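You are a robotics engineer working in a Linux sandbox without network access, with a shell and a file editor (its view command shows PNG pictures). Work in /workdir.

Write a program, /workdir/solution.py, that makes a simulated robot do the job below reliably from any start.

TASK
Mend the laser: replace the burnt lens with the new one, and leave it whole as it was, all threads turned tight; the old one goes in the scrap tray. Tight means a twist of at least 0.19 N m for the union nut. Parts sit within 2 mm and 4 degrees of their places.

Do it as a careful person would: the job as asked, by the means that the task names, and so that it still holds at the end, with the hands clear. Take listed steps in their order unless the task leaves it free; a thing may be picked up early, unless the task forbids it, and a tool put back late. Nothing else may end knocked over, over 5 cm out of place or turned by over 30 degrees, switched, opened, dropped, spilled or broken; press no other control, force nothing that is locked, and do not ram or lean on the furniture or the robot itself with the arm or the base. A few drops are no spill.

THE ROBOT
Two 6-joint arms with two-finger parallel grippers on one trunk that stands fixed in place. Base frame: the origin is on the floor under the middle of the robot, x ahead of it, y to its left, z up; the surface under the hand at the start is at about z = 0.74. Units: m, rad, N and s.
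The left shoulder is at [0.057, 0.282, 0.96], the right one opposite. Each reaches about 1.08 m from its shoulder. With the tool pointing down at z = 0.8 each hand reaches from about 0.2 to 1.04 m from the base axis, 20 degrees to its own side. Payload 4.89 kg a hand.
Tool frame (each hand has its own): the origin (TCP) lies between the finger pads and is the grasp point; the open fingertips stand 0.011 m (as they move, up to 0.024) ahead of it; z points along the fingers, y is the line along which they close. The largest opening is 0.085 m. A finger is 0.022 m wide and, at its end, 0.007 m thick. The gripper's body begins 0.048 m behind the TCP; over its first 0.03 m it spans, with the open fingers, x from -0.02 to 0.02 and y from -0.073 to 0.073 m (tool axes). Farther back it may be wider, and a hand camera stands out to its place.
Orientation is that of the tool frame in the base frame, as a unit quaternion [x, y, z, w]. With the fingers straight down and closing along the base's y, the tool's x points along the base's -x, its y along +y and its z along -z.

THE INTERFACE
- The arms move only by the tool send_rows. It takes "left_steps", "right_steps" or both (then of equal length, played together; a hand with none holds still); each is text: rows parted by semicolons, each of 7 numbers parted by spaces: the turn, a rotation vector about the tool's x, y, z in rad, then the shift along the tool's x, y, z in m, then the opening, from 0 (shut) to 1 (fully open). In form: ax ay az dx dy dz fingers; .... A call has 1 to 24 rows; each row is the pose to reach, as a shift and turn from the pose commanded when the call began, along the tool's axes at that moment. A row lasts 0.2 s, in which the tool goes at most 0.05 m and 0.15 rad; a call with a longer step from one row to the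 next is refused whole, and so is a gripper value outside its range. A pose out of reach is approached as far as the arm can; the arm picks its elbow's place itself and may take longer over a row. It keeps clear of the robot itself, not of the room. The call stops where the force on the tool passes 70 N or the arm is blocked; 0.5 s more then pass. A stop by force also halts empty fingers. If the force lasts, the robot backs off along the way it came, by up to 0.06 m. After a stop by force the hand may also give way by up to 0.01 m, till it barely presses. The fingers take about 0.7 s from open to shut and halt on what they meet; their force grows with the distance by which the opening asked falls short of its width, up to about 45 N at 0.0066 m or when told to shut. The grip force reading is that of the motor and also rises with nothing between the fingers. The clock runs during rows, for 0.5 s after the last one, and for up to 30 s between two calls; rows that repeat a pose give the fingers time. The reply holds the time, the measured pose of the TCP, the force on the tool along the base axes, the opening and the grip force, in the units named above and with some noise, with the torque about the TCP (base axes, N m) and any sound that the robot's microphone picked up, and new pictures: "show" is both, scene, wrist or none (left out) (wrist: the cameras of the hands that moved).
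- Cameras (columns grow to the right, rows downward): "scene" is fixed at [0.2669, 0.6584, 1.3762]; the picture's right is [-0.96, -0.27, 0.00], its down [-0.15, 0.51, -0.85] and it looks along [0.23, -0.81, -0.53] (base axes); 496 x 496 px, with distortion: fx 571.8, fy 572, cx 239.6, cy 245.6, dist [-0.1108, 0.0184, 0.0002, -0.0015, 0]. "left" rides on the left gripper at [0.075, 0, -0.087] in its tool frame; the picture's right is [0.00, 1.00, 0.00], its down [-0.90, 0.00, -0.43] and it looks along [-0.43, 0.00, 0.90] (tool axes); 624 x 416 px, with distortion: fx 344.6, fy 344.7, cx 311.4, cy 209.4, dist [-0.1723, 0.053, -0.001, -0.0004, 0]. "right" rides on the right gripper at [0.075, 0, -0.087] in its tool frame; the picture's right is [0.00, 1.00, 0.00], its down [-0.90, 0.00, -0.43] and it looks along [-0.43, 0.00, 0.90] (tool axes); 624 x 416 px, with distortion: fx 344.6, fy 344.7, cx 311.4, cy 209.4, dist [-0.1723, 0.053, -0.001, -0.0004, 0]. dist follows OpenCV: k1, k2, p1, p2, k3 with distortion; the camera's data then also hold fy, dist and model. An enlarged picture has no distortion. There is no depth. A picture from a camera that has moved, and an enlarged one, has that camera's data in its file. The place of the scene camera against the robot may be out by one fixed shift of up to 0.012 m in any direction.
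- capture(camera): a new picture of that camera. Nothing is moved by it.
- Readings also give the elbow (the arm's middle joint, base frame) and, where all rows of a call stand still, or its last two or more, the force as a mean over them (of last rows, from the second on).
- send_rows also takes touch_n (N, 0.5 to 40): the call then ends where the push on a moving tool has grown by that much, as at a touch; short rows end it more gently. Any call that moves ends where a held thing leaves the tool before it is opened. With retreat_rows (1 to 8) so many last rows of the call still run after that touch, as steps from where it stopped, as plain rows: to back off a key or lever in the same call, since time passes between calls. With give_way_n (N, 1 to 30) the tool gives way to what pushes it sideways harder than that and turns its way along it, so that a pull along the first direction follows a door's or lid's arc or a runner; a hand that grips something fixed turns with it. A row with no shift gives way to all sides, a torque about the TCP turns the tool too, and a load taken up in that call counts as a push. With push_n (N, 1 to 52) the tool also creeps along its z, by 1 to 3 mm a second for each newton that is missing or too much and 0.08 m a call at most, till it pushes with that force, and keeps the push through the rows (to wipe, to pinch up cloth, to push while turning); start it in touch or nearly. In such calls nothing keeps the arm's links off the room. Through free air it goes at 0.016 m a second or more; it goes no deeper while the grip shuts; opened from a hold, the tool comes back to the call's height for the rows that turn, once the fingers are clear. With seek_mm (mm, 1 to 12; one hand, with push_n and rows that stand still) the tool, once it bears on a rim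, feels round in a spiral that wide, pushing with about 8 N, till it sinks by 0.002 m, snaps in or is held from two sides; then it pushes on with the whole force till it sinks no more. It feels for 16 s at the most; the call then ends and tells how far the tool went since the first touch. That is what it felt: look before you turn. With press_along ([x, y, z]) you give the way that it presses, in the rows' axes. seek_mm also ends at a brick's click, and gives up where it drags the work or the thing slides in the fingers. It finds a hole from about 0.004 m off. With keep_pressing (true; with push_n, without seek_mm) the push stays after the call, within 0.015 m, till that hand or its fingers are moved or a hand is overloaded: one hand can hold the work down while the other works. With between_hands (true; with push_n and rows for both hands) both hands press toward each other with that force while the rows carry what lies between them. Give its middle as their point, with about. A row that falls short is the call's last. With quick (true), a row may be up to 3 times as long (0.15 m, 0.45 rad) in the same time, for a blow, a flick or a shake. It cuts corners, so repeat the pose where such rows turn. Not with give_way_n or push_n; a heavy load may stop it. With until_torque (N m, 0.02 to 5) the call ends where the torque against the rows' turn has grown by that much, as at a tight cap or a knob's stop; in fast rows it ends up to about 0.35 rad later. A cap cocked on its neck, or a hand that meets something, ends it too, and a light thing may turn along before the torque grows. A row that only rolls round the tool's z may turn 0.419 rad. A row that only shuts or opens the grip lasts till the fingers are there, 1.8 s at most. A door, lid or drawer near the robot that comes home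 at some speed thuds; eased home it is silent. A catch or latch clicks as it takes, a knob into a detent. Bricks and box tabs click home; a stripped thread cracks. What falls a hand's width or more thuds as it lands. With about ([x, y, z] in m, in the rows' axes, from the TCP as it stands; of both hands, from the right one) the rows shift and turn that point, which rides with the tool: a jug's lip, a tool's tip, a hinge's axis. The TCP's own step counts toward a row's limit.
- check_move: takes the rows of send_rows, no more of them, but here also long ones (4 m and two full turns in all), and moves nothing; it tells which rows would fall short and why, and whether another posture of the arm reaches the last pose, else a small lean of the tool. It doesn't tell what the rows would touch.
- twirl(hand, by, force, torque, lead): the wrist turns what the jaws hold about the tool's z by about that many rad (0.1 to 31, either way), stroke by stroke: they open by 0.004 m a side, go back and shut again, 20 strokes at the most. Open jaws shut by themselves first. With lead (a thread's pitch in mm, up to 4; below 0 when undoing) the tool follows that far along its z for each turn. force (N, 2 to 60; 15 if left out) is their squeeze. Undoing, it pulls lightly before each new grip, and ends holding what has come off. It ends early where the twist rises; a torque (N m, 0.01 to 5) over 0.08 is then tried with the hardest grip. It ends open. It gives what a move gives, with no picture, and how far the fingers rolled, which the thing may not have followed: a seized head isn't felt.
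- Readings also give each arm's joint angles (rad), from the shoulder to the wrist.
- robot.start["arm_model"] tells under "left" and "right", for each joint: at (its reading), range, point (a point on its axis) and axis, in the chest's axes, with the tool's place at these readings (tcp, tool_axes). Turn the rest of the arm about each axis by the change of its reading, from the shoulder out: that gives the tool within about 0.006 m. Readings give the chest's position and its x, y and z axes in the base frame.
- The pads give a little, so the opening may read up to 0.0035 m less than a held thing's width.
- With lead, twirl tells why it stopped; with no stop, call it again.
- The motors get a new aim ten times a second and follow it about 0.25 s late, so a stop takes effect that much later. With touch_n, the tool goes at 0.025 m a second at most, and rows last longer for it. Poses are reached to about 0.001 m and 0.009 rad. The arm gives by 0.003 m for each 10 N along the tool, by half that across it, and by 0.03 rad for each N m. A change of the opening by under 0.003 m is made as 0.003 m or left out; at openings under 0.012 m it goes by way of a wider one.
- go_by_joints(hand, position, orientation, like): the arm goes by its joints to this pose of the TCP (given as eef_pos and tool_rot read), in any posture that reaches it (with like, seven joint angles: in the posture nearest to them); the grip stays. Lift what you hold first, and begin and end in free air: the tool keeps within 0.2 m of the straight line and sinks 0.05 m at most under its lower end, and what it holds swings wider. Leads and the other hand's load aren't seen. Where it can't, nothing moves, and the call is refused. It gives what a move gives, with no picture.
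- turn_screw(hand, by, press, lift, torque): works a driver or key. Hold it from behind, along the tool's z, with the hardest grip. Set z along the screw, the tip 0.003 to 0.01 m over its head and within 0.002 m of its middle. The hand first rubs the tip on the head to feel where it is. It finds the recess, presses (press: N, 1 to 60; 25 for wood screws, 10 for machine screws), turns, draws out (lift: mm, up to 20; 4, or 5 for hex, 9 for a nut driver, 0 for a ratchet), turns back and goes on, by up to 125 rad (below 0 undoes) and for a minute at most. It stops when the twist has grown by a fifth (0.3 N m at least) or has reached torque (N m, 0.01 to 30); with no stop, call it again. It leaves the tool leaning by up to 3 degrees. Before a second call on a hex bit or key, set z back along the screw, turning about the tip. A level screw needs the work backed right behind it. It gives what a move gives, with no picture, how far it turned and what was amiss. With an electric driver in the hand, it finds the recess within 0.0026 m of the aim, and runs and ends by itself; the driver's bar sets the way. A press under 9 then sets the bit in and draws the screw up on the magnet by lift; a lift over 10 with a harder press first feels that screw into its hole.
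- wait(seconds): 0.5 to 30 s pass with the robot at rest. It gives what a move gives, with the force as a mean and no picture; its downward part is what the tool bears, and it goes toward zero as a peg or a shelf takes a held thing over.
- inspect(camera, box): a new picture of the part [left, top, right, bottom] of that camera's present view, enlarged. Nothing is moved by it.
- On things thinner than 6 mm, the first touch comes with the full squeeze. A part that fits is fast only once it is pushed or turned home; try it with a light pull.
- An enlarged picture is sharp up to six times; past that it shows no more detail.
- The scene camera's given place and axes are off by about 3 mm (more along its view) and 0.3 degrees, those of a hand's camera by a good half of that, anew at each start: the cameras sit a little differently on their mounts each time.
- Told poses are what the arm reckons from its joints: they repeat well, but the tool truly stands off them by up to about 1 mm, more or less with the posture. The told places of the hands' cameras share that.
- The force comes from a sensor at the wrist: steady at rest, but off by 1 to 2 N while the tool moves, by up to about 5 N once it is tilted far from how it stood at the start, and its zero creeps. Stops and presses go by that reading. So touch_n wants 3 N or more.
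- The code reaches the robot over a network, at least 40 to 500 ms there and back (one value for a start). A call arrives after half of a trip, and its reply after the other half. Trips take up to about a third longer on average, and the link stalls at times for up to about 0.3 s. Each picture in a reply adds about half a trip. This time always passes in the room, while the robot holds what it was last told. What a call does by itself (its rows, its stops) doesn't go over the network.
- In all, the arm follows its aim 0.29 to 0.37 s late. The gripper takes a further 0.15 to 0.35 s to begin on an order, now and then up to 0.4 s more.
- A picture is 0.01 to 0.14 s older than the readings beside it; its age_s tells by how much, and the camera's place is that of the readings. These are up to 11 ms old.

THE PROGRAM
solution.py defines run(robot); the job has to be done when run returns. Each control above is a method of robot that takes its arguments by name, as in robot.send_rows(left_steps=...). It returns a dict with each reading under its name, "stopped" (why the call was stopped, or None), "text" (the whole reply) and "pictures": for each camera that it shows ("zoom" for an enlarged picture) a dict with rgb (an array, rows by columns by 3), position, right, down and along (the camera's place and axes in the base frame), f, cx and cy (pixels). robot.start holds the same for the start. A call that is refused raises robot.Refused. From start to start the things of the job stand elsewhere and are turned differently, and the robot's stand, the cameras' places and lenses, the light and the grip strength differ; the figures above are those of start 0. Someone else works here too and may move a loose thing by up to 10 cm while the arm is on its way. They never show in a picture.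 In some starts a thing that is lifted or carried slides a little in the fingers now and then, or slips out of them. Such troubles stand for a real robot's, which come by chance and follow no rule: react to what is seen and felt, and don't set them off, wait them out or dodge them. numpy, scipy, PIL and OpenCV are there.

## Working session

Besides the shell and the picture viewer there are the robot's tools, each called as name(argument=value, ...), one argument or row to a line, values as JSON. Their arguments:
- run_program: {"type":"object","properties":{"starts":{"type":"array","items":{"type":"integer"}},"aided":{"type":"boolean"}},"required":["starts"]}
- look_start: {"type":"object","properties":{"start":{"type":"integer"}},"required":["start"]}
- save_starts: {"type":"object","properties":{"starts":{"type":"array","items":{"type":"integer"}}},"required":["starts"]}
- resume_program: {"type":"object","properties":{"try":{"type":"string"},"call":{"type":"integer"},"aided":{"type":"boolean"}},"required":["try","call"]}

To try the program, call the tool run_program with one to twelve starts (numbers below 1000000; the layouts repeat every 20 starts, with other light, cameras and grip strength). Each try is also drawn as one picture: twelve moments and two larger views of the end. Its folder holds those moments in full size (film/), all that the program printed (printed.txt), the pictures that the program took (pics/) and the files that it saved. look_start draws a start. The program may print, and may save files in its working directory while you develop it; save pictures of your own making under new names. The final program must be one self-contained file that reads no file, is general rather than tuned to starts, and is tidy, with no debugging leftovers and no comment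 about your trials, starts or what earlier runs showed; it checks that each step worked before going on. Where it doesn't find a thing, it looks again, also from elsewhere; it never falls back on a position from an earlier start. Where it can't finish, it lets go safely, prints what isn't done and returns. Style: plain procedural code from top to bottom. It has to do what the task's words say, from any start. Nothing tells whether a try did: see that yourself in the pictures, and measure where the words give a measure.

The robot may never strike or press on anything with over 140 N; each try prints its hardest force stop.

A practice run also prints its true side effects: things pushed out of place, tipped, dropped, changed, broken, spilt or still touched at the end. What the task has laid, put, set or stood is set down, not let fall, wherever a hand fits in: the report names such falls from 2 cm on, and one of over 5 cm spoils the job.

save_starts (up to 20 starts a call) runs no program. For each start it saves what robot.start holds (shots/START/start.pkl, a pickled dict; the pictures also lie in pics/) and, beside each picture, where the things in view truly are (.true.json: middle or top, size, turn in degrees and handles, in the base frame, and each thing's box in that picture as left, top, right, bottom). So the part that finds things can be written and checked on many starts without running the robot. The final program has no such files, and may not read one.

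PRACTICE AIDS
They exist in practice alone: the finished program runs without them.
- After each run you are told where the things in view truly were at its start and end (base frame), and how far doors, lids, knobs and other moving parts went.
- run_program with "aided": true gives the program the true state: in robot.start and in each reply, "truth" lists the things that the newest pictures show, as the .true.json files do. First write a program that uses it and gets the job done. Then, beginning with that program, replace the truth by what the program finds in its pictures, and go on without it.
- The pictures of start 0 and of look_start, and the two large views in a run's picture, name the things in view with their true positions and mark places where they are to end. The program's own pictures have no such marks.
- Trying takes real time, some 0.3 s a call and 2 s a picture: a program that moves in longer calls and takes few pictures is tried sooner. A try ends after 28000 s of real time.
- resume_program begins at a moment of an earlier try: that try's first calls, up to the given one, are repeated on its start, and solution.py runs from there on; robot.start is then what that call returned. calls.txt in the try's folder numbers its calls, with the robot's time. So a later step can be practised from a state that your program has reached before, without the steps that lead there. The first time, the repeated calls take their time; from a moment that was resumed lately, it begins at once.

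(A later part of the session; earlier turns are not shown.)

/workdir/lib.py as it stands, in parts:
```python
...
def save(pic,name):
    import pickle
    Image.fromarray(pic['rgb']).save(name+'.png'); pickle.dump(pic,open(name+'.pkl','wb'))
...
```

View /workdir/sheet.png

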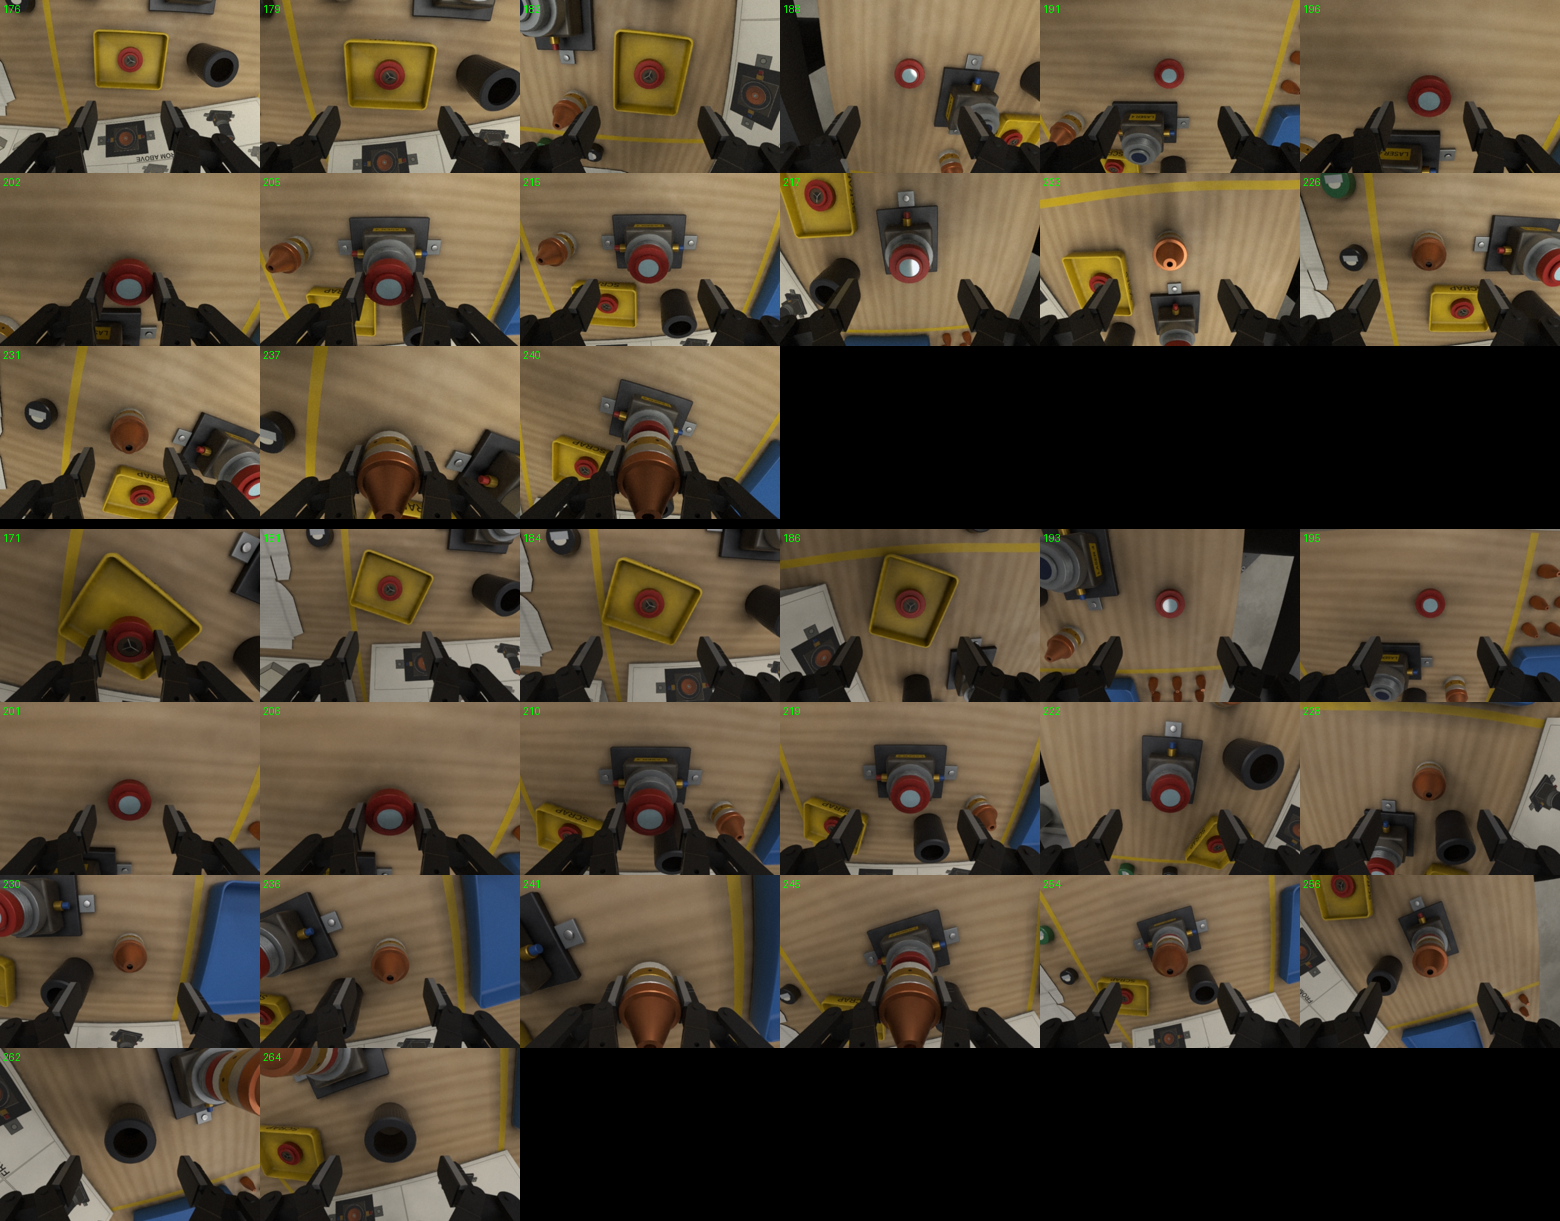

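run_program(
  starts=[120,121,122,123,124,125,126,127,128,129],
)

```text
start 120: the program ran to its end; ended at 565 s after 324 calls; force stops 0; side effects: none; picture: runs/041_start120/film.png
truly, at the start (base frame, m): new lens middle [0.573, 0.05, 0.748], turned 166.0 degrees; outer cone middle [0.48, 0.065, 0.876], turned -90.0 degrees; union nut middle [0.48, 0.065, 0.839], turned -90.0 degrees; scrap tray top [0.536, -0.076, 0.744], turned 117.0 degrees; black sample mount middle [0.5, -0.2, 0.75], turned -90.0 degrees; sample box left back ear middle [0.549, -0.289, 0.741], turned to 0.0 degrees (shut 90.0, open 0.0); sample box left side middle [0.453, -0.289, 0.741], turned to 0.0 degrees (shut 90.0, open 0.0); green sample mount middle [0.39, -0.2, 0.75], turned -90.0 degrees; scrap tray middle [0.536, -0.076, 0.752], turned -63.0 degrees; sample box left lid wing middle [0.643, -0.298, 0.741], turned to 0.0 degrees (shut 90.0, open 0.0); sample box left front ear middle [0.356, -0.289, 0.741], turned to 0.0 degrees (shut 90.0, open 0.0); sample box back wall middle [0.55, -0.4, 0.741], turned to -0.0 degrees (shut 90.0, open 0.0); sample box middle [0.453, -0.4, 0.741], turned -90.0 degrees; head leaflet middle [0.73, 0.038, 0.873], turned -89.0 degrees; sample box lid middle [0.641, -0.4, 0.741], turned to 0.0 degrees (shut 90.0, open 0.0); sample box front wall middle [0.357, -0.4, 0.741], turned to -0.0 degrees (shut 90.0, open 0.0)
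truly, at the end (base frame, m): new lens middle [0.48, 0.065, 0.823], turned 166.0 degrees; inner cone middle [0.48, 0.065, 0.867], turned -90.0 degrees; outer cone middle [0.48, 0.065, 0.876], turned -90.0 degrees; union nut middle [0.48, 0.065, 0.839], turned 84.0 degrees; burnt lens middle [0.536, -0.079, 0.752], turned -98.0 degrees; scrap tray top [0.536, -0.076, 0.744], turned 117.0 degrees; head leaflet middle [0.73, 0.038, 0.873], turned -89.0 degrees; scrap tray middle [0.536, -0.076, 0.752], turned -63.0 degrees; nozzle tip middle [0.405, 0.312, 0.756], turned 90.0 degrees; black sample mount middle [0.5, -0.2, 0.75], turned -90.0 degrees; nozzle tip middle [0.355, 0.312, 0.756], turned 90.0 degrees; green sample mount middle [0.39, -0.2, 0.75], turned -90.0 degrees; nozzle tip middle [0.405, 0.362, 0.756], turned 90.0 degrees; nozzle tip middle [0.305, 0.312, 0.756], turned 90.0 degrees; blue tray middle [0.555, 0.408, 0.757], turned -90.0 degrees; nozzle tip middle [0.355, 0.362, 0.756], turned 90.0 degrees
truly, parts that move: sample box left back ear turns from 90 (shut) to 0 (open) degrees: 0 at the start, 0 to 0 on the way, 0 at the end; sample box left side turns from 90 (shut) to 0 (open) degrees: 0 at the start, 0 to 0 on the way, 0 at the end; sample box left lid wing turns from 90 (shut) to 0 (open) degrees: 0 at the start, 0 to 0 on the way, 0 at the end; sample box left front ear turns from 90 (shut) to 0 (open) degrees: 0 at the start, 0 to 0 on the way, 0 at the end; sample box back wall turns from 90 (shut) to 0 (open) degrees: -0 at the start, -0 to -0 on the way, -0 at the end; sample box lid turns from 90 (shut) to 0 (open) degrees: 0 at the start, 0 to 0 on the way, 0 at the end; sample box front wall turns from 90 (shut) to 0 (open) degrees: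 -0 at the start, -0 to -0 on the way, -0 at the end; sample box lid flap turns from 90 (shut) to 0 (open) degrees: 0 at the start, 0 to 0 on the way, 0 at the end
The nut is on its seat and tight at 0.45 N m.
The laser is mended.

start 121: the program ran to its end; ended at 632 s after 326 calls; force stops 0; side effects: none; picture: runs/041_start121/film.png
truly, at the start (base frame, m): new lens middle [0.489, 0.155, 0.748], turned 68.0 degrees; outer cone middle [0.53, 0.015, 0.876], turned -90.0 degrees; union nut middle [0.53, 0.015, 0.839], turned -90.0 degrees; scrap tray top [0.599, -0.12, 0.744], turned 104.0 degrees; black sample mount middle [0.55, -0.25, 0.75], turned -90.0 degrees; sample box left back ear middle [0.599, -0.339, 0.741], turned to 0.0 degrees (shut 90.0, open 0.0); sample box left lid wing middle [0.693, -0.348, 0.741], turned to 0.0 degrees (shut 90.0, open 0.0); blue tray middle [0.605, 0.358, 0.757], turned -90.0 degrees; nozzle tip middle [0.455, 0.312, 0.756], turned 90.0 degrees; nozzle tip middle [0.455, 0.262, 0.756], turned 90.0 degrees; sample box left side middle [0.503, -0.339, 0.741], turned to 0.0 degrees (shut 90.0, open 0.0); scrap tray middle [0.599, -0.12, 0.752], turned -76.0 degrees; sample box lid middle [0.691, -0.45, 0.741], turned to 0.0 degrees (shut 90.0, open 0.0); sample box back wall middle [0.6, -0.45, 0.741], turned to -0.0 degrees (shut 90.0, open 0.0); nozzle tip middle [0.405, 0.312, 0.756], turned 90.0 degrees; nozzle tip middle [0.405, 0.262, 0.756], turned 90.0 degrees
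truly, at the end (base frame, m): new lens middle [0.531, 0.015, 0.823], turned 68.0 degrees; inner cone middle [0.53, 0.015, 0.867], turned -90.0 degrees; outer cone middle [0.53, 0.015, 0.876], turned -90.0 degrees; union nut middle [0.53, 0.015, 0.839], turned 84.0 degrees; burnt lens middle [0.6, -0.121, 0.752], turned -48.0 degrees; scrap tray top [0.599, -0.12, 0.744], turned 104.0 degrees; scrap tray middle [0.599, -0.12, 0.752], turned -76.0 degrees; head leaflet middle [0.815, 0.005, 0.873], turned -100.0 degrees; nozzle tip middle [0.455, 0.262, 0.756], turned 90.0 degrees; black sample mount middle [0.55, -0.25, 0.75], turned -90.0 degrees; nozzle tip middle [0.405, 0.262, 0.756], turned 90.0 degrees; green sample mount middle [0.44, -0.25, 0.75], turned -90.0 degrees; nozzle tip middle [0.455, 0.312, 0.756], turned 90.0 degrees; nozzle tip middle [0.405, 0.312, 0.756], turned 90.0 degrees; nozzle tip middle [0.355, 0.262, 0.756], turned 90.0 degrees; nozzle tip middle [0.355, 0.312, 0.756], turned 90.0 degrees
truly, parts that move: sample box left back ear turns from 90 (shut) to 0 (open) degrees: 0 at the start, 0 to 0 on the way, 0 at the end; sample box left lid wing turns from 90 (shut) to 0 (open) degrees: 0 at the start, 0 to 0 on the way, 0 at the end; sample box left side turns from 90 (shut) to 0 (open) degrees: 0 at the start, 0 to 0 on the way, 0 at the end; sample box lid turns from 90 (shut) to 0 (open) degrees: 0 at the start, 0 to 0 on the way, 0 at the end; sample box back wall turns from 90 (shut) to 0 (open) degrees: -0 at the start, -0 to -0 on the way, -0 at the end; sample box lid flap turns from 90 (shut) to 0 (open) degrees: 0 at the start, 0 to 0 on the way, 0 at the end; sample box left front ear turns from 90 (shut) to 0 (open) degrees: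 0 at the start, 0 to 0 on the way, 0 at the end
The nut is on its seat and tight at 0.47 N m.
The laser is mended.

start 122: the program ran to its end; ended at 587 s after 300 calls; force stops 0; side effects: none; picture: runs/041_start122/film.png
truly, at the start (base frame, m): new lens middle [0.418, 0.096, 0.748], turned -71.0 degrees; outer cone middle [0.43, -0.035, 0.876], turned -90.0 degrees; union nut middle [0.43, -0.035, 0.839], turned -90.0 degrees; scrap tray top [0.5, -0.183, 0.744], turned 65.0 degrees; box leaflet middle [0.819, -0.5, 0.873], turned -90.0 degrees; sample box left lid wing middle [0.593, -0.398, 0.741], turned to 0.0 degrees (shut 90.0, open 0.0); sample box lid middle [0.591, -0.5, 0.741], turned to 0.0 degrees (shut 90.0, open 0.0); sample box lid flap middle [0.677, -0.5, 0.741], turned to 0.0 degrees (shut 90.0, open 0.0); sample box left back ear middle [0.499, -0.389, 0.741], turned to 0.0 degrees (shut 90.0, open 0.0); sample box back wall middle [0.5, -0.5, 0.741], turned to -0.0 degrees (shut 90.0, open 0.0); black sample mount middle [0.45, -0.3, 0.75], turned -90.0 degrees; sample box right lid wing middle [0.593, -0.602, 0.741], turned to 0.0 degrees (shut 90.0, open 0.0); head leaflet middle [0.723, -0.049, 0.873], turned -96.0 degrees; sample box right back ear middle [0.499, -0.611, 0.741], turned to 0.0 degrees (shut 90.0, open 0.0); sample box middle [0.403, -0.5, 0.741], turned -90.0 degrees; scrap tray middle [0.5, -0.183, 0.752], turned -115.0 degrees
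truly, at the end (base frame, m): new lens middle [0.43, -0.035, 0.823], turned -71.0 degrees; inner cone middle [0.43, -0.035, 0.867], turned -90.0 degrees; outer cone middle [0.43, -0.035, 0.876], turned -90.0 degrees; union nut middle [0.43, -0.035, 0.839], turned 88.0 degrees; burnt lens middle [0.5, -0.182, 0.752], turned -99.0 degrees; scrap tray top [0.5, -0.183, 0.744], turned 65.0 degrees; scrap tray middle [0.5, -0.183, 0.752], turned -115.0 degrees; head leaflet middle [0.723, -0.049, 0.873], turned -96.0 degrees; nozzle tip middle [0.355, 0.212, 0.756], turned 90.0 degrees; black sample mount middle [0.45, -0.3, 0.75], turned -90.0 degrees; nozzle tip middle [0.305, 0.212, 0.756], turned 90.0 degrees; green sample mount middle [0.34, -0.3, 0.75], turned -90.0 degrees; nozzle tip middle [0.355, 0.262, 0.756], turned 90.0 degrees; nozzle tip middle [0.305, 0.262, 0.756], turned 90.0 degrees; blue tray middle [0.505, 0.308, 0.757], turned -90.0 degrees
truly, parts that move: sample box left lid wing turns from 90 (shut) to 0 (open) degrees: 0 at the start, 0 to 0 on the way, 0 at the end; sample box lid turns from 90 (shut) to 0 (open) degrees: 0 at the start, 0 to 0 on the way, 0 at the end; sample box lid flap turns from 90 (shut) to 0 (open) degrees: 0 at the start, 0 to 0 on the way, 0 at the end; sample box left back ear turns from 90 (shut) to 0 (open) degrees: 0 at the start, 0 to 0 on the way, 0 at the end; sample box back wall turns from 90 (shut) to 0 (open) degrees: -0 at the start, -0 to -0 on the way, -0 at the end; sample box right lid wing turns from 90 (shut) to 0 (open) degrees: 0 at the start, 0 to 0 on the way, 0 at the end; sample box right back ear turns from 90 (shut) to 0 (open) degrees: 0 at the start, 0 to 0 on the way, 0 at the end; sample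 box left side turns from 90 (shut) to 0 (open) degrees: 0 at the start, 0 to 0 on the way, 0 at the end
The nut is on its seat and tight at 0.47 N m.
The laser is mended.

start 123: the program ran to its end; ended at 516 s after 304 calls; force stops 0; side effects: none; picture: runs/041_start123/film.png
truly, at the start (base frame, m): new lens middle [0.638, 0.118, 0.748], turned 112.0 degrees; outer cone middle [0.53, 0.065, 0.876], turned -90.0 degrees; union nut middle [0.53, 0.065, 0.839], turned -90.0 degrees; scrap tray top [0.637, -0.054, 0.744], turned 107.0 degrees; black sample mount middle [0.55, -0.2, 0.75], turned -90.0 degrees; green sample mount middle [0.44, -0.2, 0.75], turned -90.0 degrees; sample box left side middle [0.503, -0.289, 0.741], turned to 0.0 degrees (shut 90.0, open 0.0); nozzle tip middle [0.455, 0.312, 0.756], turned 90.0 degrees; sample box left back ear middle [0.599, -0.289, 0.741], turned to 0.0 degrees (shut 90.0, open 0.0); scrap tray middle [0.637, -0.054, 0.752], turned -73.0 degrees; nozzle tip middle [0.455, 0.362, 0.756], turned 90.0 degrees; nozzle tip middle [0.405, 0.312, 0.756], turned 90.0 degrees; sample box left front ear middle [0.406, -0.289, 0.741], turned to 0.0 degrees (shut 90.0, open 0.0); blue tray middle [0.605, 0.408, 0.757], turned -90.0 degrees; nozzle tip middle [0.405, 0.362, 0.756], turned 90.0 degrees; sample box left lid wing middle [0.693, -0.298, 0.741], turned to 0.0 degrees (shut 90.0, open 0.0)
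truly, at the end (base frame, m): new lens middle [0.53, 0.065, 0.823], turned 112.0 degrees; inner cone middle [0.53, 0.065, 0.867], turned -89.0 degrees; outer cone middle [0.53, 0.065, 0.876], turned -89.0 degrees; union nut middle [0.53, 0.065, 0.839], turned 98.0 degrees; burnt lens middle [0.636, -0.053, 0.752], turned -133.0 degrees; scrap tray top [0.637, -0.054, 0.744], turned 107.0 degrees; scrap tray middle [0.637, -0.054, 0.752], turned -73.0 degrees; head leaflet middle [0.844, 0.093, 0.873], turned -94.0 degrees; nozzle tip middle [0.455, 0.312, 0.756], turned 90.0 degrees; nozzle tip middle [0.455, 0.362, 0.756], turned 90.0 degrees; black sample mount middle [0.55, -0.2, 0.75], turned -90.0 degrees; nozzle tip middle [0.405, 0.362, 0.756], turned 90.0 degrees; nozzle tip middle [0.405, 0.312, 0.756], turned 90.0 degrees; green sample mount middle [0.44, -0.2, 0.75], turned -90.0 degrees; nozzle tip middle [0.355, 0.362, 0.756], turned 90.0 degrees; blue tray middle [0.605, 0.408, 0.757], turned -90.0 degrees
truly, parts that move: sample box left side turns from 90 (shut) to 0 (open) degrees: 0 at the start, 0 to 0 on the way, 0 at the end; sample box left back ear turns from 90 (shut) to 0 (open) degrees: 0 at the start, 0 to 0 on the way, 0 at the end; sample box left front ear turns from 90 (shut) to 0 (open) degrees: 0 at the start, 0 to 0 on the way, 0 at the end; sample box left lid wing turns from 90 (shut) to 0 (open) degrees: 0 at the start, 0 to 0 on the way, 0 at the end; sample box back wall turns from 90 (shut) to 0 (open) degrees: -0 at the start, -0 to -0 on the way, -0 at the end; sample box lid turns from 90 (shut) to 0 (open) degrees: 0 at the start, 0 to 0 on the way, 0 at the end; sample box front wall turns from 90 (shut) to 0 (open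) degrees: -0 at the start, -0 to -0 on the way, -0 at the end
The nut is on its seat and tight at 0.44 N m.
The laser is mended.

start 124: the program ran to its end; ended at 501 s after 307 calls; force stops 0; side effects: none; picture: runs/041_start124/film.png
truly, at the start (base frame, m): new lens middle [0.414, 0.016, 0.748], turned 164.0 degrees; outer cone middle [0.48, -0.085, 0.876], turned -90.0 degrees; union nut middle [0.48, -0.085, 0.839], turned -90.0 degrees; scrap tray top [0.612, -0.166, 0.744], turned 62.0 degrees; sample box left lid wing middle [0.643, -0.448, 0.741], turned to 0.0 degrees (shut 90.0, open 0.0); sample box left back ear middle [0.549, -0.439, 0.741], turned to 0.0 degrees (shut 90.0, open 0.0); box leaflet middle [0.869, -0.55, 0.873], turned -90.0 degrees; sample box lid middle [0.641, -0.55, 0.741], turned to 0.0 degrees (shut 90.0, open 0.0); black sample mount middle [0.5, -0.35, 0.75], turned -90.0 degrees; nozzle tip middle [0.405, 0.162, 0.756], turned 90.0 degrees; sample box back wall middle [0.55, -0.55, 0.741], turned to -0.0 degrees (shut 90.0, open 0.0); sample box lid flap middle [0.727, -0.55, 0.741], turned to 0.0 degrees (shut 90.0, open 0.0); blue tray middle [0.555, 0.258, 0.757], turned -90.0 degrees; nozzle tip middle [0.405, 0.212, 0.756], turned 90.0 degrees; sample box left side middle [0.453, -0.439, 0.741], turned to 0.0 degrees (shut 90.0, open 0.0); nozzle tip middle [0.355, 0.162, 0.756], turned 90.0 degrees
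truly, at the end (base frame, m): new lens middle [0.48, -0.085, 0.823], turned 164.0 degrees; inner cone middle [0.48, -0.084, 0.867], turned -90.0 degrees; outer cone middle [0.48, -0.084, 0.876], turned -90.0 degrees; union nut middle [0.48, -0.085, 0.839], turned 82.0 degrees; burnt lens middle [0.611, -0.166, 0.752], turned -98.0 degrees; scrap tray top [0.612, -0.166, 0.744], turned 62.0 degrees; scrap tray middle [0.612, -0.166, 0.752], turned -118.0 degrees; head leaflet middle [0.804, -0.106, 0.873], turned -92.0 degrees; nozzle tip middle [0.405, 0.162, 0.756], turned 90.0 degrees; black sample mount middle [0.5, -0.35, 0.75], turned -90.0 degrees; nozzle tip middle [0.355, 0.162, 0.756], turned 90.0 degrees; green sample mount middle [0.39, -0.35, 0.75], turned -90.0 degrees; nozzle tip middle [0.305, 0.162, 0.756], turned 90.0 degrees; nozzle tip middle [0.405, 0.212, 0.756], turned 90.0 degrees; nozzle tip middle [0.355, 0.212, 0.756], turned 90.0 degrees; nozzle tip middle [0.305, 0.212, 0.756], turned 90.0 degrees
truly, parts that move: sample box left lid wing turns from 90 (shut) to 0 (open) degrees: 0 at the start, 0 to 0 on the way, 0 at the end; sample box left back ear turns from 90 (shut) to 0 (open) degrees: 0 at the start, 0 to 0 on the way, 0 at the end; sample box lid turns from 90 (shut) to 0 (open) degrees: 0 at the start, 0 to 0 on the way, 0 at the end; sample box back wall turns from 90 (shut) to 0 (open) degrees: -0 at the start, -0 to -0 on the way, -0 at the end; sample box lid flap turns from 90 (shut) to 0 (open) degrees: 0 at the start, 0 to 0 on the way, 0 at the end; sample box left side turns from 90 (shut) to 0 (open) degrees: 0 at the start, 0 to 0 on the way, 0 at the end; sample box right lid wing turns from 90 (shut) to 0 (open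) degrees: 0 at the start, 0 to 0 on the way, 0 at the end; sample box left front ear turns from 90 (shut) to 0 (open) degrees: 0 at the start, 0 to 0 on the way, 0 at the end
The nut is on its seat and tight at 0.50 N m.
The laser is mended.

start 125: the program ran to its end; ended at 566 s after 300 calls; force stops 0; side effects: none; picture: runs/041_start125/film.png
truly, at the start (base frame, m): new lens middle [0.342, -0.055, 0.748], turned -134.0 degrees; outer cone middle [0.43, 0.065, 0.876], turned -90.0 degrees; union nut middle [0.43, 0.065, 0.839], turned -90.0 degrees; scrap tray top [0.502, -0.073, 0.744], turned 81.0 degrees; sample box left lid wing middle [0.593, -0.298, 0.741], turned to 0.0 degrees (shut 90.0, open 0.0); box leaflet middle [0.819, -0.4, 0.873], turned -90.0 degrees; sample box left back ear middle [0.499, -0.289, 0.741], turned to 0.0 degrees (shut 90.0, open 0.0); sample box lid flap middle [0.677, -0.4, 0.741], turned to 0.0 degrees (shut 90.0, open 0.0); sample box lid middle [0.591, -0.4, 0.741], turned to 0.0 degrees (shut 90.0, open 0.0); sample box back wall middle [0.5, -0.4, 0.741], turned to -0.0 degrees (shut 90.0, open 0.0); scrap tray middle [0.502, -0.073, 0.752], turned -99.0 degrees; blue tray middle [0.505, 0.408, 0.757], turned -90.0 degrees; head leaflet middle [0.704, 0.057, 0.873], turned -98.0 degrees; sample box right lid wing middle [0.593, -0.502, 0.741], turned to 0.0 degrees (shut 90.0, open 0.0); sample box middle [0.403, -0.4, 0.741], turned -90.0 degrees; green sample mount middle [0.34, -0.2, 0.75], turned -90.0 degrees
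truly, at the end (base frame, m): inner cone middle [0.43, 0.064, 0.867], turned -56.0 degrees; outer cone middle [0.431, 0.064, 0.876], turned -56.0 degrees; union nut middle [0.43, 0.065, 0.839], turned 82.0 degrees; burnt lens middle [0.502, -0.072, 0.752], turned -112.0 degrees; scrap tray top [0.502, -0.073, 0.744], turned 81.0 degrees; scrap tray middle [0.502, -0.073, 0.752], turned -99.0 degrees; head leaflet middle [0.704, 0.057, 0.873], turned -98.0 degrees; nozzle tip middle [0.355, 0.312, 0.756], turned 90.0 degrees; blue tray middle [0.505, 0.408, 0.757], turned -90.0 degrees; black sample mount middle [0.45, -0.2, 0.75], turned -90.0 degrees; nozzle tip middle [0.305, 0.312, 0.756], turned 90.0 degrees; nozzle tip middle [0.355, 0.362, 0.756], turned 90.0 degrees; green sample mount middle [0.34, -0.2, 0.75], turned -90.0 degrees; nozzle tip middle [0.255, 0.312, 0.756], turned 90.0 degrees; nozzle tip middle [0.305, 0.362, 0.756], turned 90.0 degrees; nozzle tip middle [0.255, 0.362, 0.756], turned 90.0 degrees
truly, parts that move: sample box left lid wing turns from 90 (shut) to 0 (open) degrees: 0 at the start, 0 to 0 on the way, 0 at the end; sample box left back ear turns from 90 (shut) to 0 (open) degrees: 0 at the start, 0 to 0 on the way, 0 at the end; sample box lid flap turns from 90 (shut) to 0 (open) degrees: 0 at the start, 0 to 0 on the way, 0 at the end; sample box lid turns from 90 (shut) to 0 (open) degrees: 0 at the start, 0 to 0 on the way, 0 at the end; sample box back wall turns from 90 (shut) to 0 (open) degrees: -0 at the start, -0 to -0 on the way, -0 at the end; sample box right lid wing turns from 90 (shut) to 0 (open) degrees: 0 at the start, 0 to 0 on the way, 0 at the end; sample box left front ear turns from 90 (shut) to 0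 (open) degrees: 0 at the start, 0 to 0 on the way, 0 at the end; sample box left side turns from 90 (shut) to 0 (open) degrees: 0 at the start, 0 to 0 on the way, 0 at the end
The nut is on its seat and tight at 0.41 N m.
The laser is mended.

start 126: the program ran to its end; ended at 605 s after 303 calls; force stops 0; side effects: none; picture: runs/041_start126/film.png
truly, at the start (base frame, m): new lens middle [0.639, 0.133, 0.748], turned -102.0 degrees; outer cone middle [0.53, 0.065, 0.876], turned -90.0 degrees; union nut middle [0.53, 0.065, 0.839], turned -90.0 degrees; scrap tray top [0.51, -0.074, 0.744], turned 80.0 degrees; black sample mount middle [0.55, -0.2, 0.75], turned -90.0 degrees; sample box left back ear middle [0.599, -0.289, 0.741], turned to 0.0 degrees (shut 90.0, open 0.0); sample box left lid wing middle [0.693, -0.298, 0.741], turned to 0.0 degrees (shut 90.0, open 0.0); sample box left side middle [0.503, -0.289, 0.741], turned to 0.0 degrees (shut 90.0, open 0.0); scrap tray middle [0.51, -0.074, 0.752], turned -100.0 degrees; green sample mount middle [0.44, -0.2, 0.75], turned -90.0 degrees; sample box back wall middle [0.6, -0.4, 0.741], turned to -0.0 degrees (shut 90.0, open 0.0); sample box lid middle [0.691, -0.4, 0.741], turned to 0.0 degrees (shut 90.0, open 0.0); nozzle tip middle [0.455, 0.312, 0.756], turned 90.0 degrees; sample box lid flap middle [0.777, -0.4, 0.741], turned to 0.0 degrees (shut 90.0, open 0.0); sample box middle [0.503, -0.4, 0.741], turned -90.0 degrees; head leaflet middle [0.85, 0.054, 0.873], turned -75.0 degrees
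truly, at the end (base frame, m): new lens middle [0.53, 0.065, 0.823], turned -102.0 degrees; inner cone middle [0.53, 0.065, 0.867], turned -69.0 degrees; outer cone middle [0.53, 0.065, 0.876], turned -70.0 degrees; union nut middle [0.53, 0.065, 0.839], turned 82.0 degrees; burnt lens middle [0.512, -0.074, 0.752], turned -98.0 degrees; scrap tray top [0.51, -0.074, 0.744], turned 80.0 degrees; scrap tray middle [0.51, -0.074, 0.752], turned -100.0 degrees; head leaflet middle [0.85, 0.054, 0.873], turned -75.0 degrees; nozzle tip middle [0.455, 0.312, 0.756], turned 90.0 degrees; black sample mount middle [0.55, -0.2, 0.75], turned -90.0 degrees; nozzle tip middle [0.405, 0.312, 0.756], turned 90.0 degrees; nozzle tip middle [0.455, 0.362, 0.756], turned 90.0 degrees; green sample mount middle [0.44, -0.2, 0.75], turned -90.0 degrees; nozzle tip middle [0.405, 0.362, 0.756], turned 90.0 degrees; nozzle tip middle [0.355, 0.362, 0.756], turned 90.0 degrees; nozzle tip middle [0.355, 0.312, 0.756], turned 90.0 degrees
truly, parts that move: sample box left back ear turns from 90 (shut) to 0 (open) degrees: 0 at the start, 0 to 0 on the way, 0 at the end; sample box left lid wing turns from 90 (shut) to 0 (open) degrees: 0 at the start, 0 to 0 on the way, 0 at the end; sample box left side turns from 90 (shut) to 0 (open) degrees: 0 at the start, 0 to 0 on the way, 0 at the end; sample box back wall turns from 90 (shut) to 0 (open) degrees: -0 at the start, -0 to -0 on the way, -0 at the end; sample box lid turns from 90 (shut) to 0 (open) degrees: 0 at the start, 0 to 0 on the way, 0 at the end; sample box lid flap turns from 90 (shut) to 0 (open) degrees: 0 at the start, 0 to 0 on the way, 0 at the end; sample box left front ear turns from 90 (shut) to 0 (open) degrees: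 0 at the start, 0 to 0 on the way, 0 at the end; sample box front wall turns from 90 (shut) to 0 (open) degrees: -0 at the start, -0 to -0 on the way, -0 at the end
The nut is on its seat and tight at 0.57 N m.
The laser is mended.

start 127: the program ran to its end; ended at 540 s after 304 calls; force stops 0; side effects: none; picture: runs/041_start127/film.png
truly, at the start (base frame, m): new lens middle [0.809, -0.054, 0.748], turned 102.0 degrees; outer cone middle [0.78, 0.065, 0.876], turned -90.0 degrees; union nut middle [0.78, 0.065, 0.839], turned -90.0 degrees; scrap tray top [0.906, -0.086, 0.744], turned 91.0 degrees; nozzle tip middle [0.605, 0.312, 0.756], turned 90.0 degrees; nozzle tip middle [0.655, 0.312, 0.756], turned 90.0 degrees; nozzle tip middle [0.705, 0.312, 0.756], turned 90.0 degrees; nozzle tip middle [0.605, 0.362, 0.756], turned 90.0 degrees; nozzle tip middle [0.655, 0.362, 0.756], turned 90.0 degrees; nozzle tip middle [0.705, 0.362, 0.756], turned 90.0 degrees; green sample mount middle [0.69, -0.2, 0.75], turned -90.0 degrees; sample box left front ear middle [0.656, -0.289, 0.741], turned to 0.0 degrees (shut 90.0, open 0.0); blue tray middle [0.855, 0.408, 0.757], turned -90.0 degrees
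truly, at the end (base frame, m): new lens middle [0.78, 0.065, 0.823], turned 102.0 degrees; inner cone middle [0.78, 0.066, 0.867], turned -90.0 degrees; outer cone middle [0.78, 0.066, 0.876], turned -90.0 degrees; union nut middle [0.78, 0.065, 0.839], turned 87.0 degrees; burnt lens middle [0.904, -0.085, 0.752], turned -64.0 degrees; scrap tray top [0.906, -0.086, 0.744], turned 91.0 degrees; scrap tray middle [0.906, -0.086, 0.752], turned -89.0 degrees; nozzle tip middle [0.705, 0.312, 0.756], turned 90.0 degrees; black sample mount middle [0.8, -0.2, 0.75], turned -90.0 degrees; head leaflet middle [1.115, 0.069, 0.873], turned -84.0 degrees; nozzle tip middle [0.655, 0.312, 0.756], turned 90.0 degrees; green sample mount middle [0.69, -0.2, 0.75], turned -90.0 degrees; nozzle tip middle [0.605, 0.312, 0.756], turned 90.0 degrees; nozzle tip middle [0.705, 0.362, 0.756], turned 90.0 degrees; nozzle tip middle [0.605, 0.362, 0.756], turned 90.0 degrees; nozzle tip middle [0.655, 0.362, 0.756], turned 90.0 degrees
truly, parts that move: sample box left front ear turns from 90 (shut) to 0 (open) degrees: 0 at the start, 0 to 0 on the way, 0 at the end; sample box left side turns from 90 (shut) to 0 (open) degrees: 0 at the start, 0 to 0 on the way, 0 at the end; sample box left back ear turns from 90 (shut) to 0 (open) degrees: 0 at the start, 0 to 0 on the way, 0 at the end; sample box left lid wing turns from 90 (shut) to 0 (open) degrees: 0 at the start, 0 to 0 on the way, 0 at the end; sample box back wall turns from 90 (shut) to 0 (open) degrees: -0 at the start, -0 to -0 on the way, -0 at the end; sample box lid turns from 90 (shut) to 0 (open) degrees: 0 at the start, 0 to 0 on the way, 0 at the end; sample box lid flap turns from 90 (shut) to 0 (open) degrees: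 0 at the start, 0 to 0 on the way, 0 at the end
The nut is on its seat and tight at 0.47 N m.
The laser is mended.

start 128: the program ran to its end; ended at 680 s after 329 calls; force stops 0; side effects: none; picture: runs/041_start128/film.png
truly, at the start (base frame, m): new lens middle [0.464, 0.175, 0.748], turned 11.0 degrees; outer cone middle [0.43, 0.015, 0.876], turned -90.0 degrees; union nut middle [0.43, 0.015, 0.839], turned -90.0 degrees; scrap tray top [0.534, -0.134, 0.744], turned 65.0 degrees; blue tray middle [0.505, 0.358, 0.757], turned -90.0 degrees; scrap tray middle [0.534, -0.134, 0.752], turned -115.0 degrees; head leaflet middle [0.75, 0.024, 0.873], turned -95.0 degrees; black sample mount middle [0.45, -0.25, 0.75], turned -90.0 degrees; sample box left lid wing middle [0.593, -0.348, 0.741], turned to 0.0 degrees (shut 90.0, open 0.0); sample box left back ear middle [0.499, -0.339, 0.741], turned to 0.0 degrees (shut 90.0, open 0.0); nozzle tip middle [0.355, 0.262, 0.756], turned 90.0 degrees; nozzle tip middle [0.355, 0.312, 0.756], turned 90.0 degrees; sample box left side middle [0.403, -0.339, 0.741], turned to 0.0 degrees (shut 90.0, open 0.0); sample box lid middle [0.591, -0.45, 0.741], turned to 0.0 degrees (shut 90.0, open 0.0); box leaflet middle [0.819, -0.45, 0.873], turned -90.0 degrees; sample box back wall middle [0.5, -0.45, 0.741], turned to -0.0 degrees (shut 90.0, open 0.0)
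truly, at the end (base frame, m): inner cone middle [0.429, 0.015, 0.867], turned -90.0 degrees; outer cone middle [0.429, 0.015, 0.876], turned -90.0 degrees; union nut middle [0.43, 0.015, 0.839], turned 84.0 degrees; burnt lens middle [0.533, -0.134, 0.752], turned -99.0 degrees; scrap tray top [0.534, -0.134, 0.744], turned 65.0 degrees; scrap tray middle [0.534, -0.134, 0.752], turned -115.0 degrees; head leaflet middle [0.75, 0.024, 0.873], turned -95.0 degrees; nozzle tip middle [0.355, 0.262, 0.756], turned 90.0 degrees; black sample mount middle [0.45, -0.25, 0.75], turned -90.0 degrees; nozzle tip middle [0.305, 0.262, 0.756], turned 90.0 degrees; green sample mount middle [0.34, -0.25, 0.75], turned -90.0 degrees; blue tray middle [0.505, 0.358, 0.757], turned -90.0 degrees; nozzle tip middle [0.255, 0.262, 0.756], turned 90.0 degrees; nozzle tip middle [0.355, 0.312, 0.756], turned 90.0 degrees; nozzle tip middle [0.305, 0.312, 0.756], turned 90.0 degrees; nozzle tip middle [0.255, 0.312, 0.756], turned 90.0 degrees
truly, parts that move: sample box left lid wing turns from 90 (shut) to 0 (open) degrees: 0 at the start, 0 to 0 on the way, 0 at the end; sample box left back ear turns from 90 (shut) to 0 (open) degrees: 0 at the start, 0 to 0 on the way, 0 at the end; sample box left side turns from 90 (shut) to 0 (open) degrees: 0 at the start, 0 to 0 on the way, 0 at the end; sample box lid turns from 90 (shut) to 0 (open) degrees: 0 at the start, 0 to 0 on the way, 0 at the end; sample box back wall turns from 90 (shut) to 0 (open) degrees: -0 at the start, -0 to -0 on the way, -0 at the end; sample box lid flap turns from 90 (shut) to 0 (open) degrees: 0 at the start, 0 to 0 on the way, 0 at the end; sample box left front ear turns from 90 (shut) to 0 (open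) degrees: 0 at the start, 0 to 0 on the way, 0 at the end
The nut is on its seat and tight at 0.48 N m.
The laser is mended.

start 129: the program ran to its end; ended at 531 s after 298 calls; force stops 0; side effects: none; picture: runs/041_start129/film.png
truly, at the start (base frame, m): new lens middle [0.354, 0.062, 0.748], turned -9.0 degrees; outer cone middle [0.48, 0.065, 0.876], turned -90.0 degrees; union nut middle [0.48, 0.065, 0.839], turned -90.0 degrees; scrap tray top [0.553, -0.07, 0.744], turned 73.0 degrees; scrap tray middle [0.553, -0.07, 0.752], turned -107.0 degrees; black sample mount middle [0.5, -0.2, 0.75], turned -90.0 degrees; green sample mount middle [0.39, -0.2, 0.75], turned -90.0 degrees; sample box left back ear middle [0.549, -0.289, 0.741], turned to 0.0 degrees (shut 90.0, open 0.0); nozzle tip middle [0.405, 0.312, 0.756], turned 90.0 degrees; sample box left side middle [0.453, -0.289, 0.741], turned to 0.0 degrees (shut 90.0, open 0.0); nozzle tip middle [0.405, 0.362, 0.756], turned 90.0 degrees; sample box left lid wing middle [0.643, -0.298, 0.741], turned to 0.0 degrees (shut 90.0, open 0.0); nozzle tip middle [0.355, 0.312, 0.756], turned 90.0 degrees; nozzle tip middle [0.355, 0.362, 0.756], turned 90.0 degrees; blue tray middle [0.555, 0.408, 0.757], turned -90.0 degrees; nozzle tip middle [0.305, 0.312, 0.756], turned 90.0 degrees
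truly, at the end (base frame, m): new lens middle [0.48, 0.065, 0.823], turned -9.0 degrees; inner cone middle [0.48, 0.065, 0.867], turned -90.0 degrees; outer cone middle [0.48, 0.065, 0.876], turned -90.0 degrees; union nut middle [0.48, 0.065, 0.839], turned 83.0 degrees; burnt lens middle [0.552, -0.071, 0.752], turned -81.0 degrees; scrap tray top [0.553, -0.07, 0.744], turned 73.0 degrees; scrap tray middle [0.553, -0.07, 0.752], turned -107.0 degrees; head leaflet middle [0.8, 0.082, 0.873], turned -85.0 degrees; nozzle tip middle [0.405, 0.312, 0.756], turned 90.0 degrees; nozzle tip middle [0.405, 0.362, 0.756], turned 90.0 degrees; black sample mount middle [0.5, -0.2, 0.75], turned -90.0 degrees; blue tray middle [0.555, 0.408, 0.757], turned -90.0 degrees; nozzle tip middle [0.355, 0.312, 0.756], turned 90.0 degrees; nozzle tip middle [0.355, 0.362, 0.756], turned 90.0 degrees; green sample mount middle [0.39, -0.2, 0.75], turned -90.0 degrees; nozzle tip middle [0.305, 0.312, 0.756], turned 90.0 degrees
truly, parts that move: sample box left back ear turns from 90 (shut) to 0 (open) degrees: 0 at the start, 0 to 0 on the way, 0 at the end; sample box left side turns from 90 (shut) to 0 (open) degrees: 0 at the start, 0 to 0 on the way, 0 at the end; sample box left lid wing turns from 90 (shut) to 0 (open) degrees: 0 at the start, 0 to 0 on the way, 0 at the end; sample box left front ear turns from 90 (shut) to 0 (open) degrees: 0 at the start, 0 to 0 on the way, 0 at the end; sample box back wall turns from 90 (shut) to 0 (open) degrees: -0 at the start, -0 to -0 on the way, -0 at the end; sample box lid turns from 90 (shut) to 0 (open) degrees: 0 at the start, 0 to 0 on the way, 0 at the end
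The nut is on its seat and tight at 0.54 N m.
The laser is mended.
```

```bash
cd /workdir
cat > sheet3.py <<'E'
import sys,glob,os
from PIL import Image,ImageDraw
W,H,C=130,87,15
rows=[]
for d in sys.argv[1:]:
    fs=sorted(glob.glob(f'runs/{d}/pics/*_right.png'))[7:]
    R=(len(fs)+C-1)//C
    im=Image.new('RGB',(W*C,H*R+14)); ImageDraw.Draw(im).text((3,1),d,fill=(255,255,0))
    for i,f in enumerate(fs):
        t=Image.open(f).convert('RGB').resize((W,H),Image.LANCZOS); ImageDraw.Draw(t).text((2,1),os.path.basename(f)[:3],fill=(0,255,0)); im.paste(t,(i%C*W,14+i//C*H))
    rows.append(im)
out=Image.new('RGB',(W*C,sum(r.height for r in rows))); y=0
for r in rows: out.paste(r,(0,y)); y+=r.height
out.save('sheet.png')
E
for d in runs/04[01]_start*; do echo -n "${d#runs/}:$(ls $d/pics | grep -c '_right.png') "; done; python sheet3.py 041_start125 041_start128 041_start121 041_start120
```

```text
040_start110:52 040_start111:52 040_start112:52 040_start113:54 040_start114:52 040_start115:55 040_start116:52 040_start117:79 040_start118:52 040_start119:59 041_start120:52 041_start121:59 041_start122:52 041_start123:52 041_start124:52 041_start125:52 041_start126:52 041_start127:52 041_start128:54 041_start129:52 
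```

View /workdir/sheet.png

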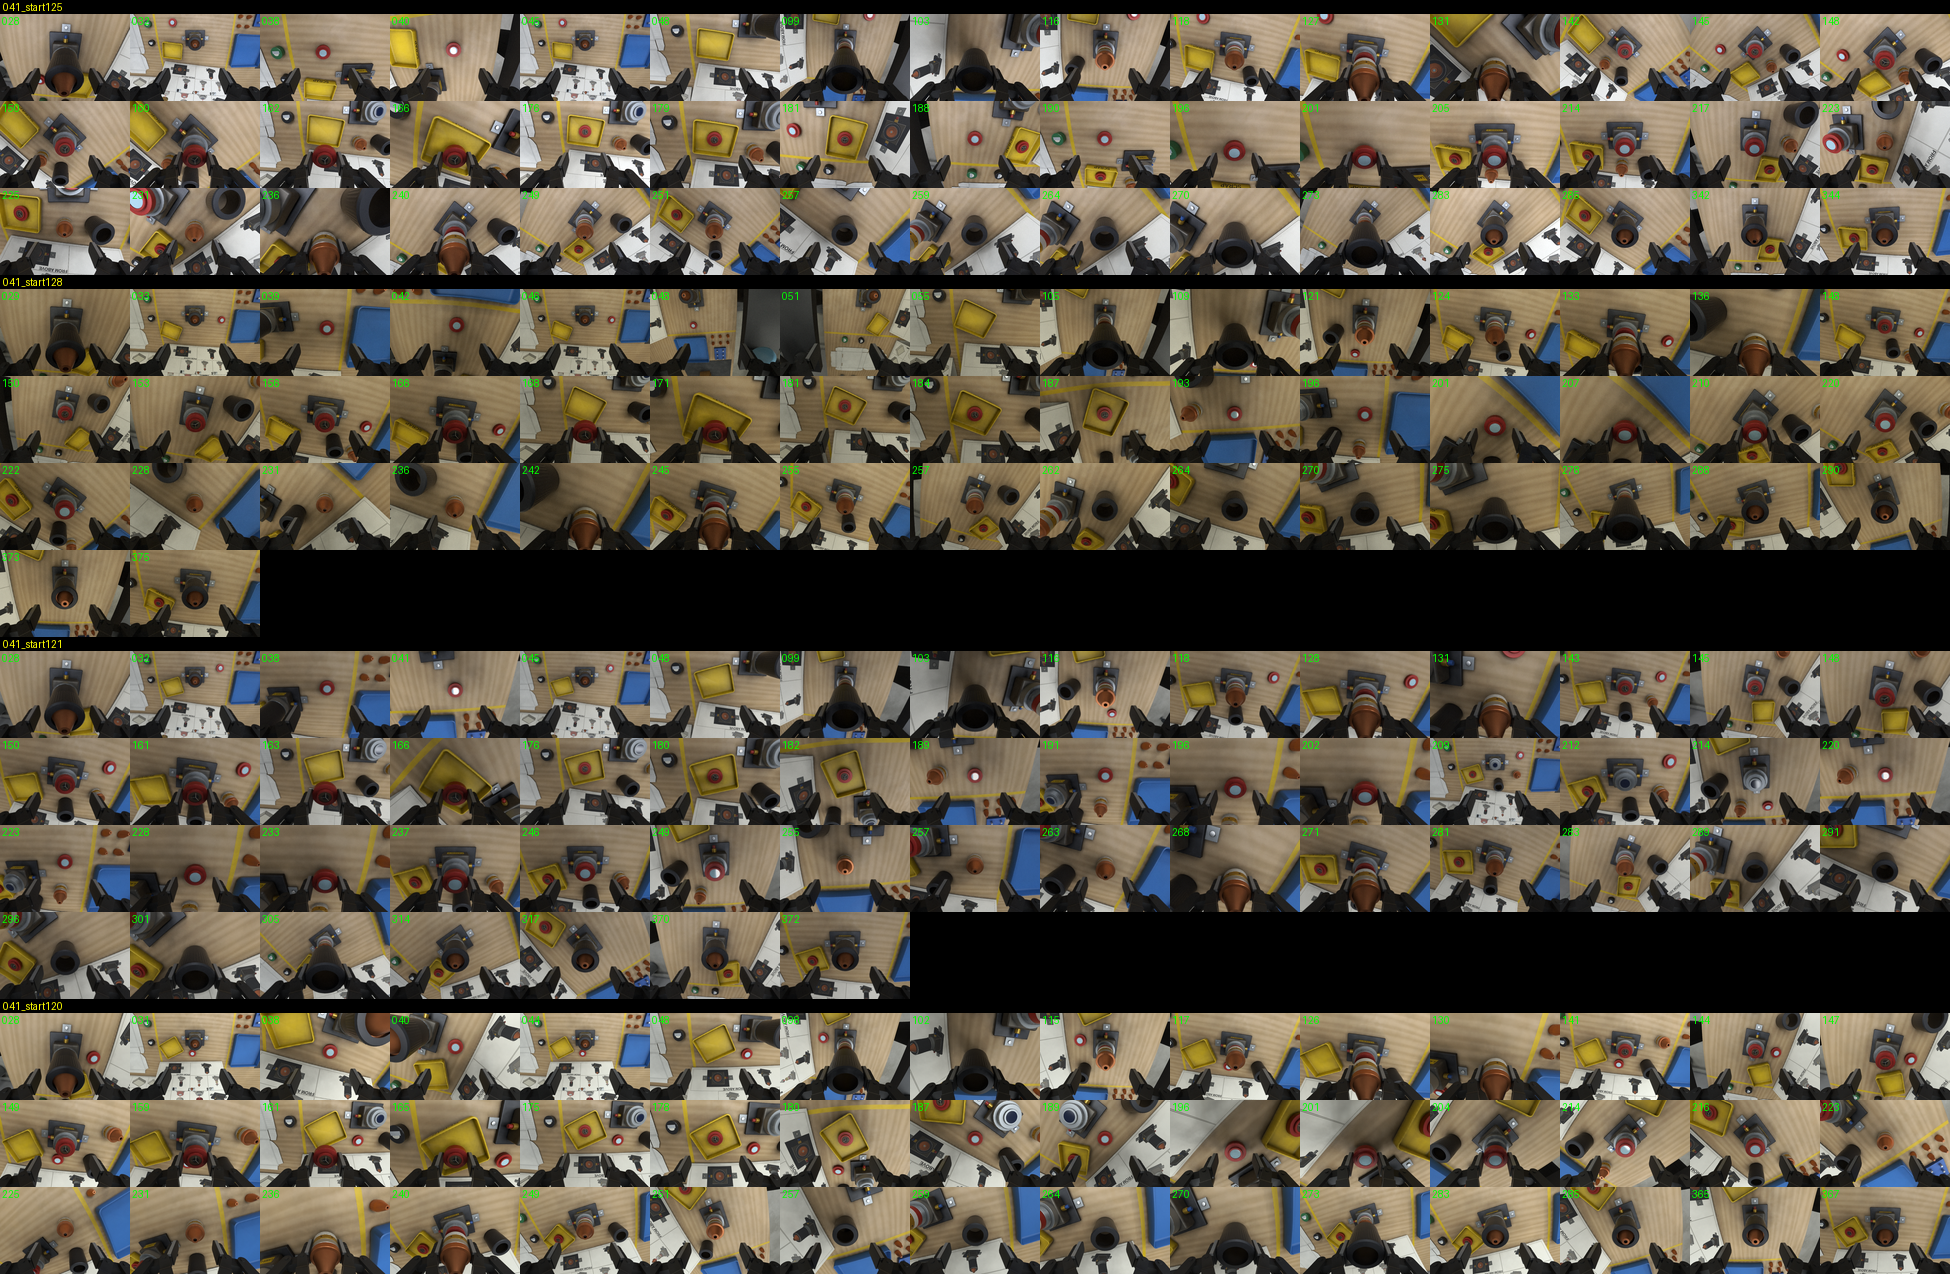

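```bash
cd /workdir && python sheet3.py 040_start119 040_start115 040_start113; for s in 041_start120 041_start128 040_start114 040_start116 041_start122; do echo $s; awk '{printf "%.0f%s ", $2-p, ($4=="capture"?"c":""); p=$2}' runs/$s/calls.txt | tr ' ' '\n' | tail -100 | tr '\n' ' '; echo; done
```

```text
041_start120
1 0c 1 3 2 1 0c 3 2 0c 2 5 2 2 2 2 2 1 0c 3 0c 2 1 2 1 1 3 2 1 5 2 2 1 2 1 5 2 2 1 2 1 6 2 2 1 2 1 5 2 2 1 2 1 5 3 2 1 2 1 5 5 5 1 1 1 1 1 1 1 1 1 1 1 1 1 1 1 1 1 1 1 1 1 2 2 1 2 1 1 7 2 1 2 2 1 0c 3 0c 2 2 
041_start128
2 3 3 2 0c 3 2 0c 2 6 3 2 2 2 2 1 0c 4 0c 2 1 2 1 1 3 3 1 8 2 3 1 3 1 6 2 3 1 3 1 6 2 3 1 3 1 6 2 3 1 2 1 8 2 3 1 3 1 7 6 6 2 1 1 1 1 1 1 1 1 1 1 1 1 1 1 1 1 1 1 1 1 2 3 1 3 1 1 6 1 1 2 2 2 2 1 0c 4 1c 2 2 
040_start114
2 0c 2 3 3 2 0c 3 2 0c 2 6 2 2 2 2 2 1 0c 4 0c 2 1 2 1 1 3 3 1 6 2 3 1 2 1 6 2 3 1 3 1 6 3 3 1 3 1 6 3 3 1 3 1 6 2 2 1 2 1 5 6 7 1 1 1 1 1 1 1 1 1 1 1 1 1 1 1 1 1 1 1 1 2 3 1 3 1 1 7 6 2 2 2 2 1 0c 4 0c 2 2 
040_start116
3 2 0c 3 2 0c 2 5 2 2 2 2 2 1 0c 4 0c 2 1 2 1 1 3 2 1 6 2 3 1 2 1 6 2 2 1 2 1 7 2 2 1 2 1 6 3 2 1 2 1 7 2 2 1 2 1 6 6 8 6 1 1 1 1 1 1 1 1 1 1 1 1 1 1 1 1 1 1 1 1 1 2 2 1 3 1 1 4 1 1 1 2 2 2 2 1 0c 4 0c 2 2 
041_start122
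2 0c 2 2 3 2 2 2 2 1 0c 4 0c 2 2 1 1 0c 4 0c 4 1 2 2 0c 2 3 3 2 0c 3 2 0c 2 6 2 2 2 2 2 1 0c 4 0c 2 1 2 1 1 3 3 1 6 2 3 1 3 1 6 2 2 1 3 1 6 2 3 1 3 1 6 2 2 1 3 1 6 2 3 1 2 1 5 6 6 8 5 1 1 1 3 2 2 2 1 0c 4 0c 2 2 
```

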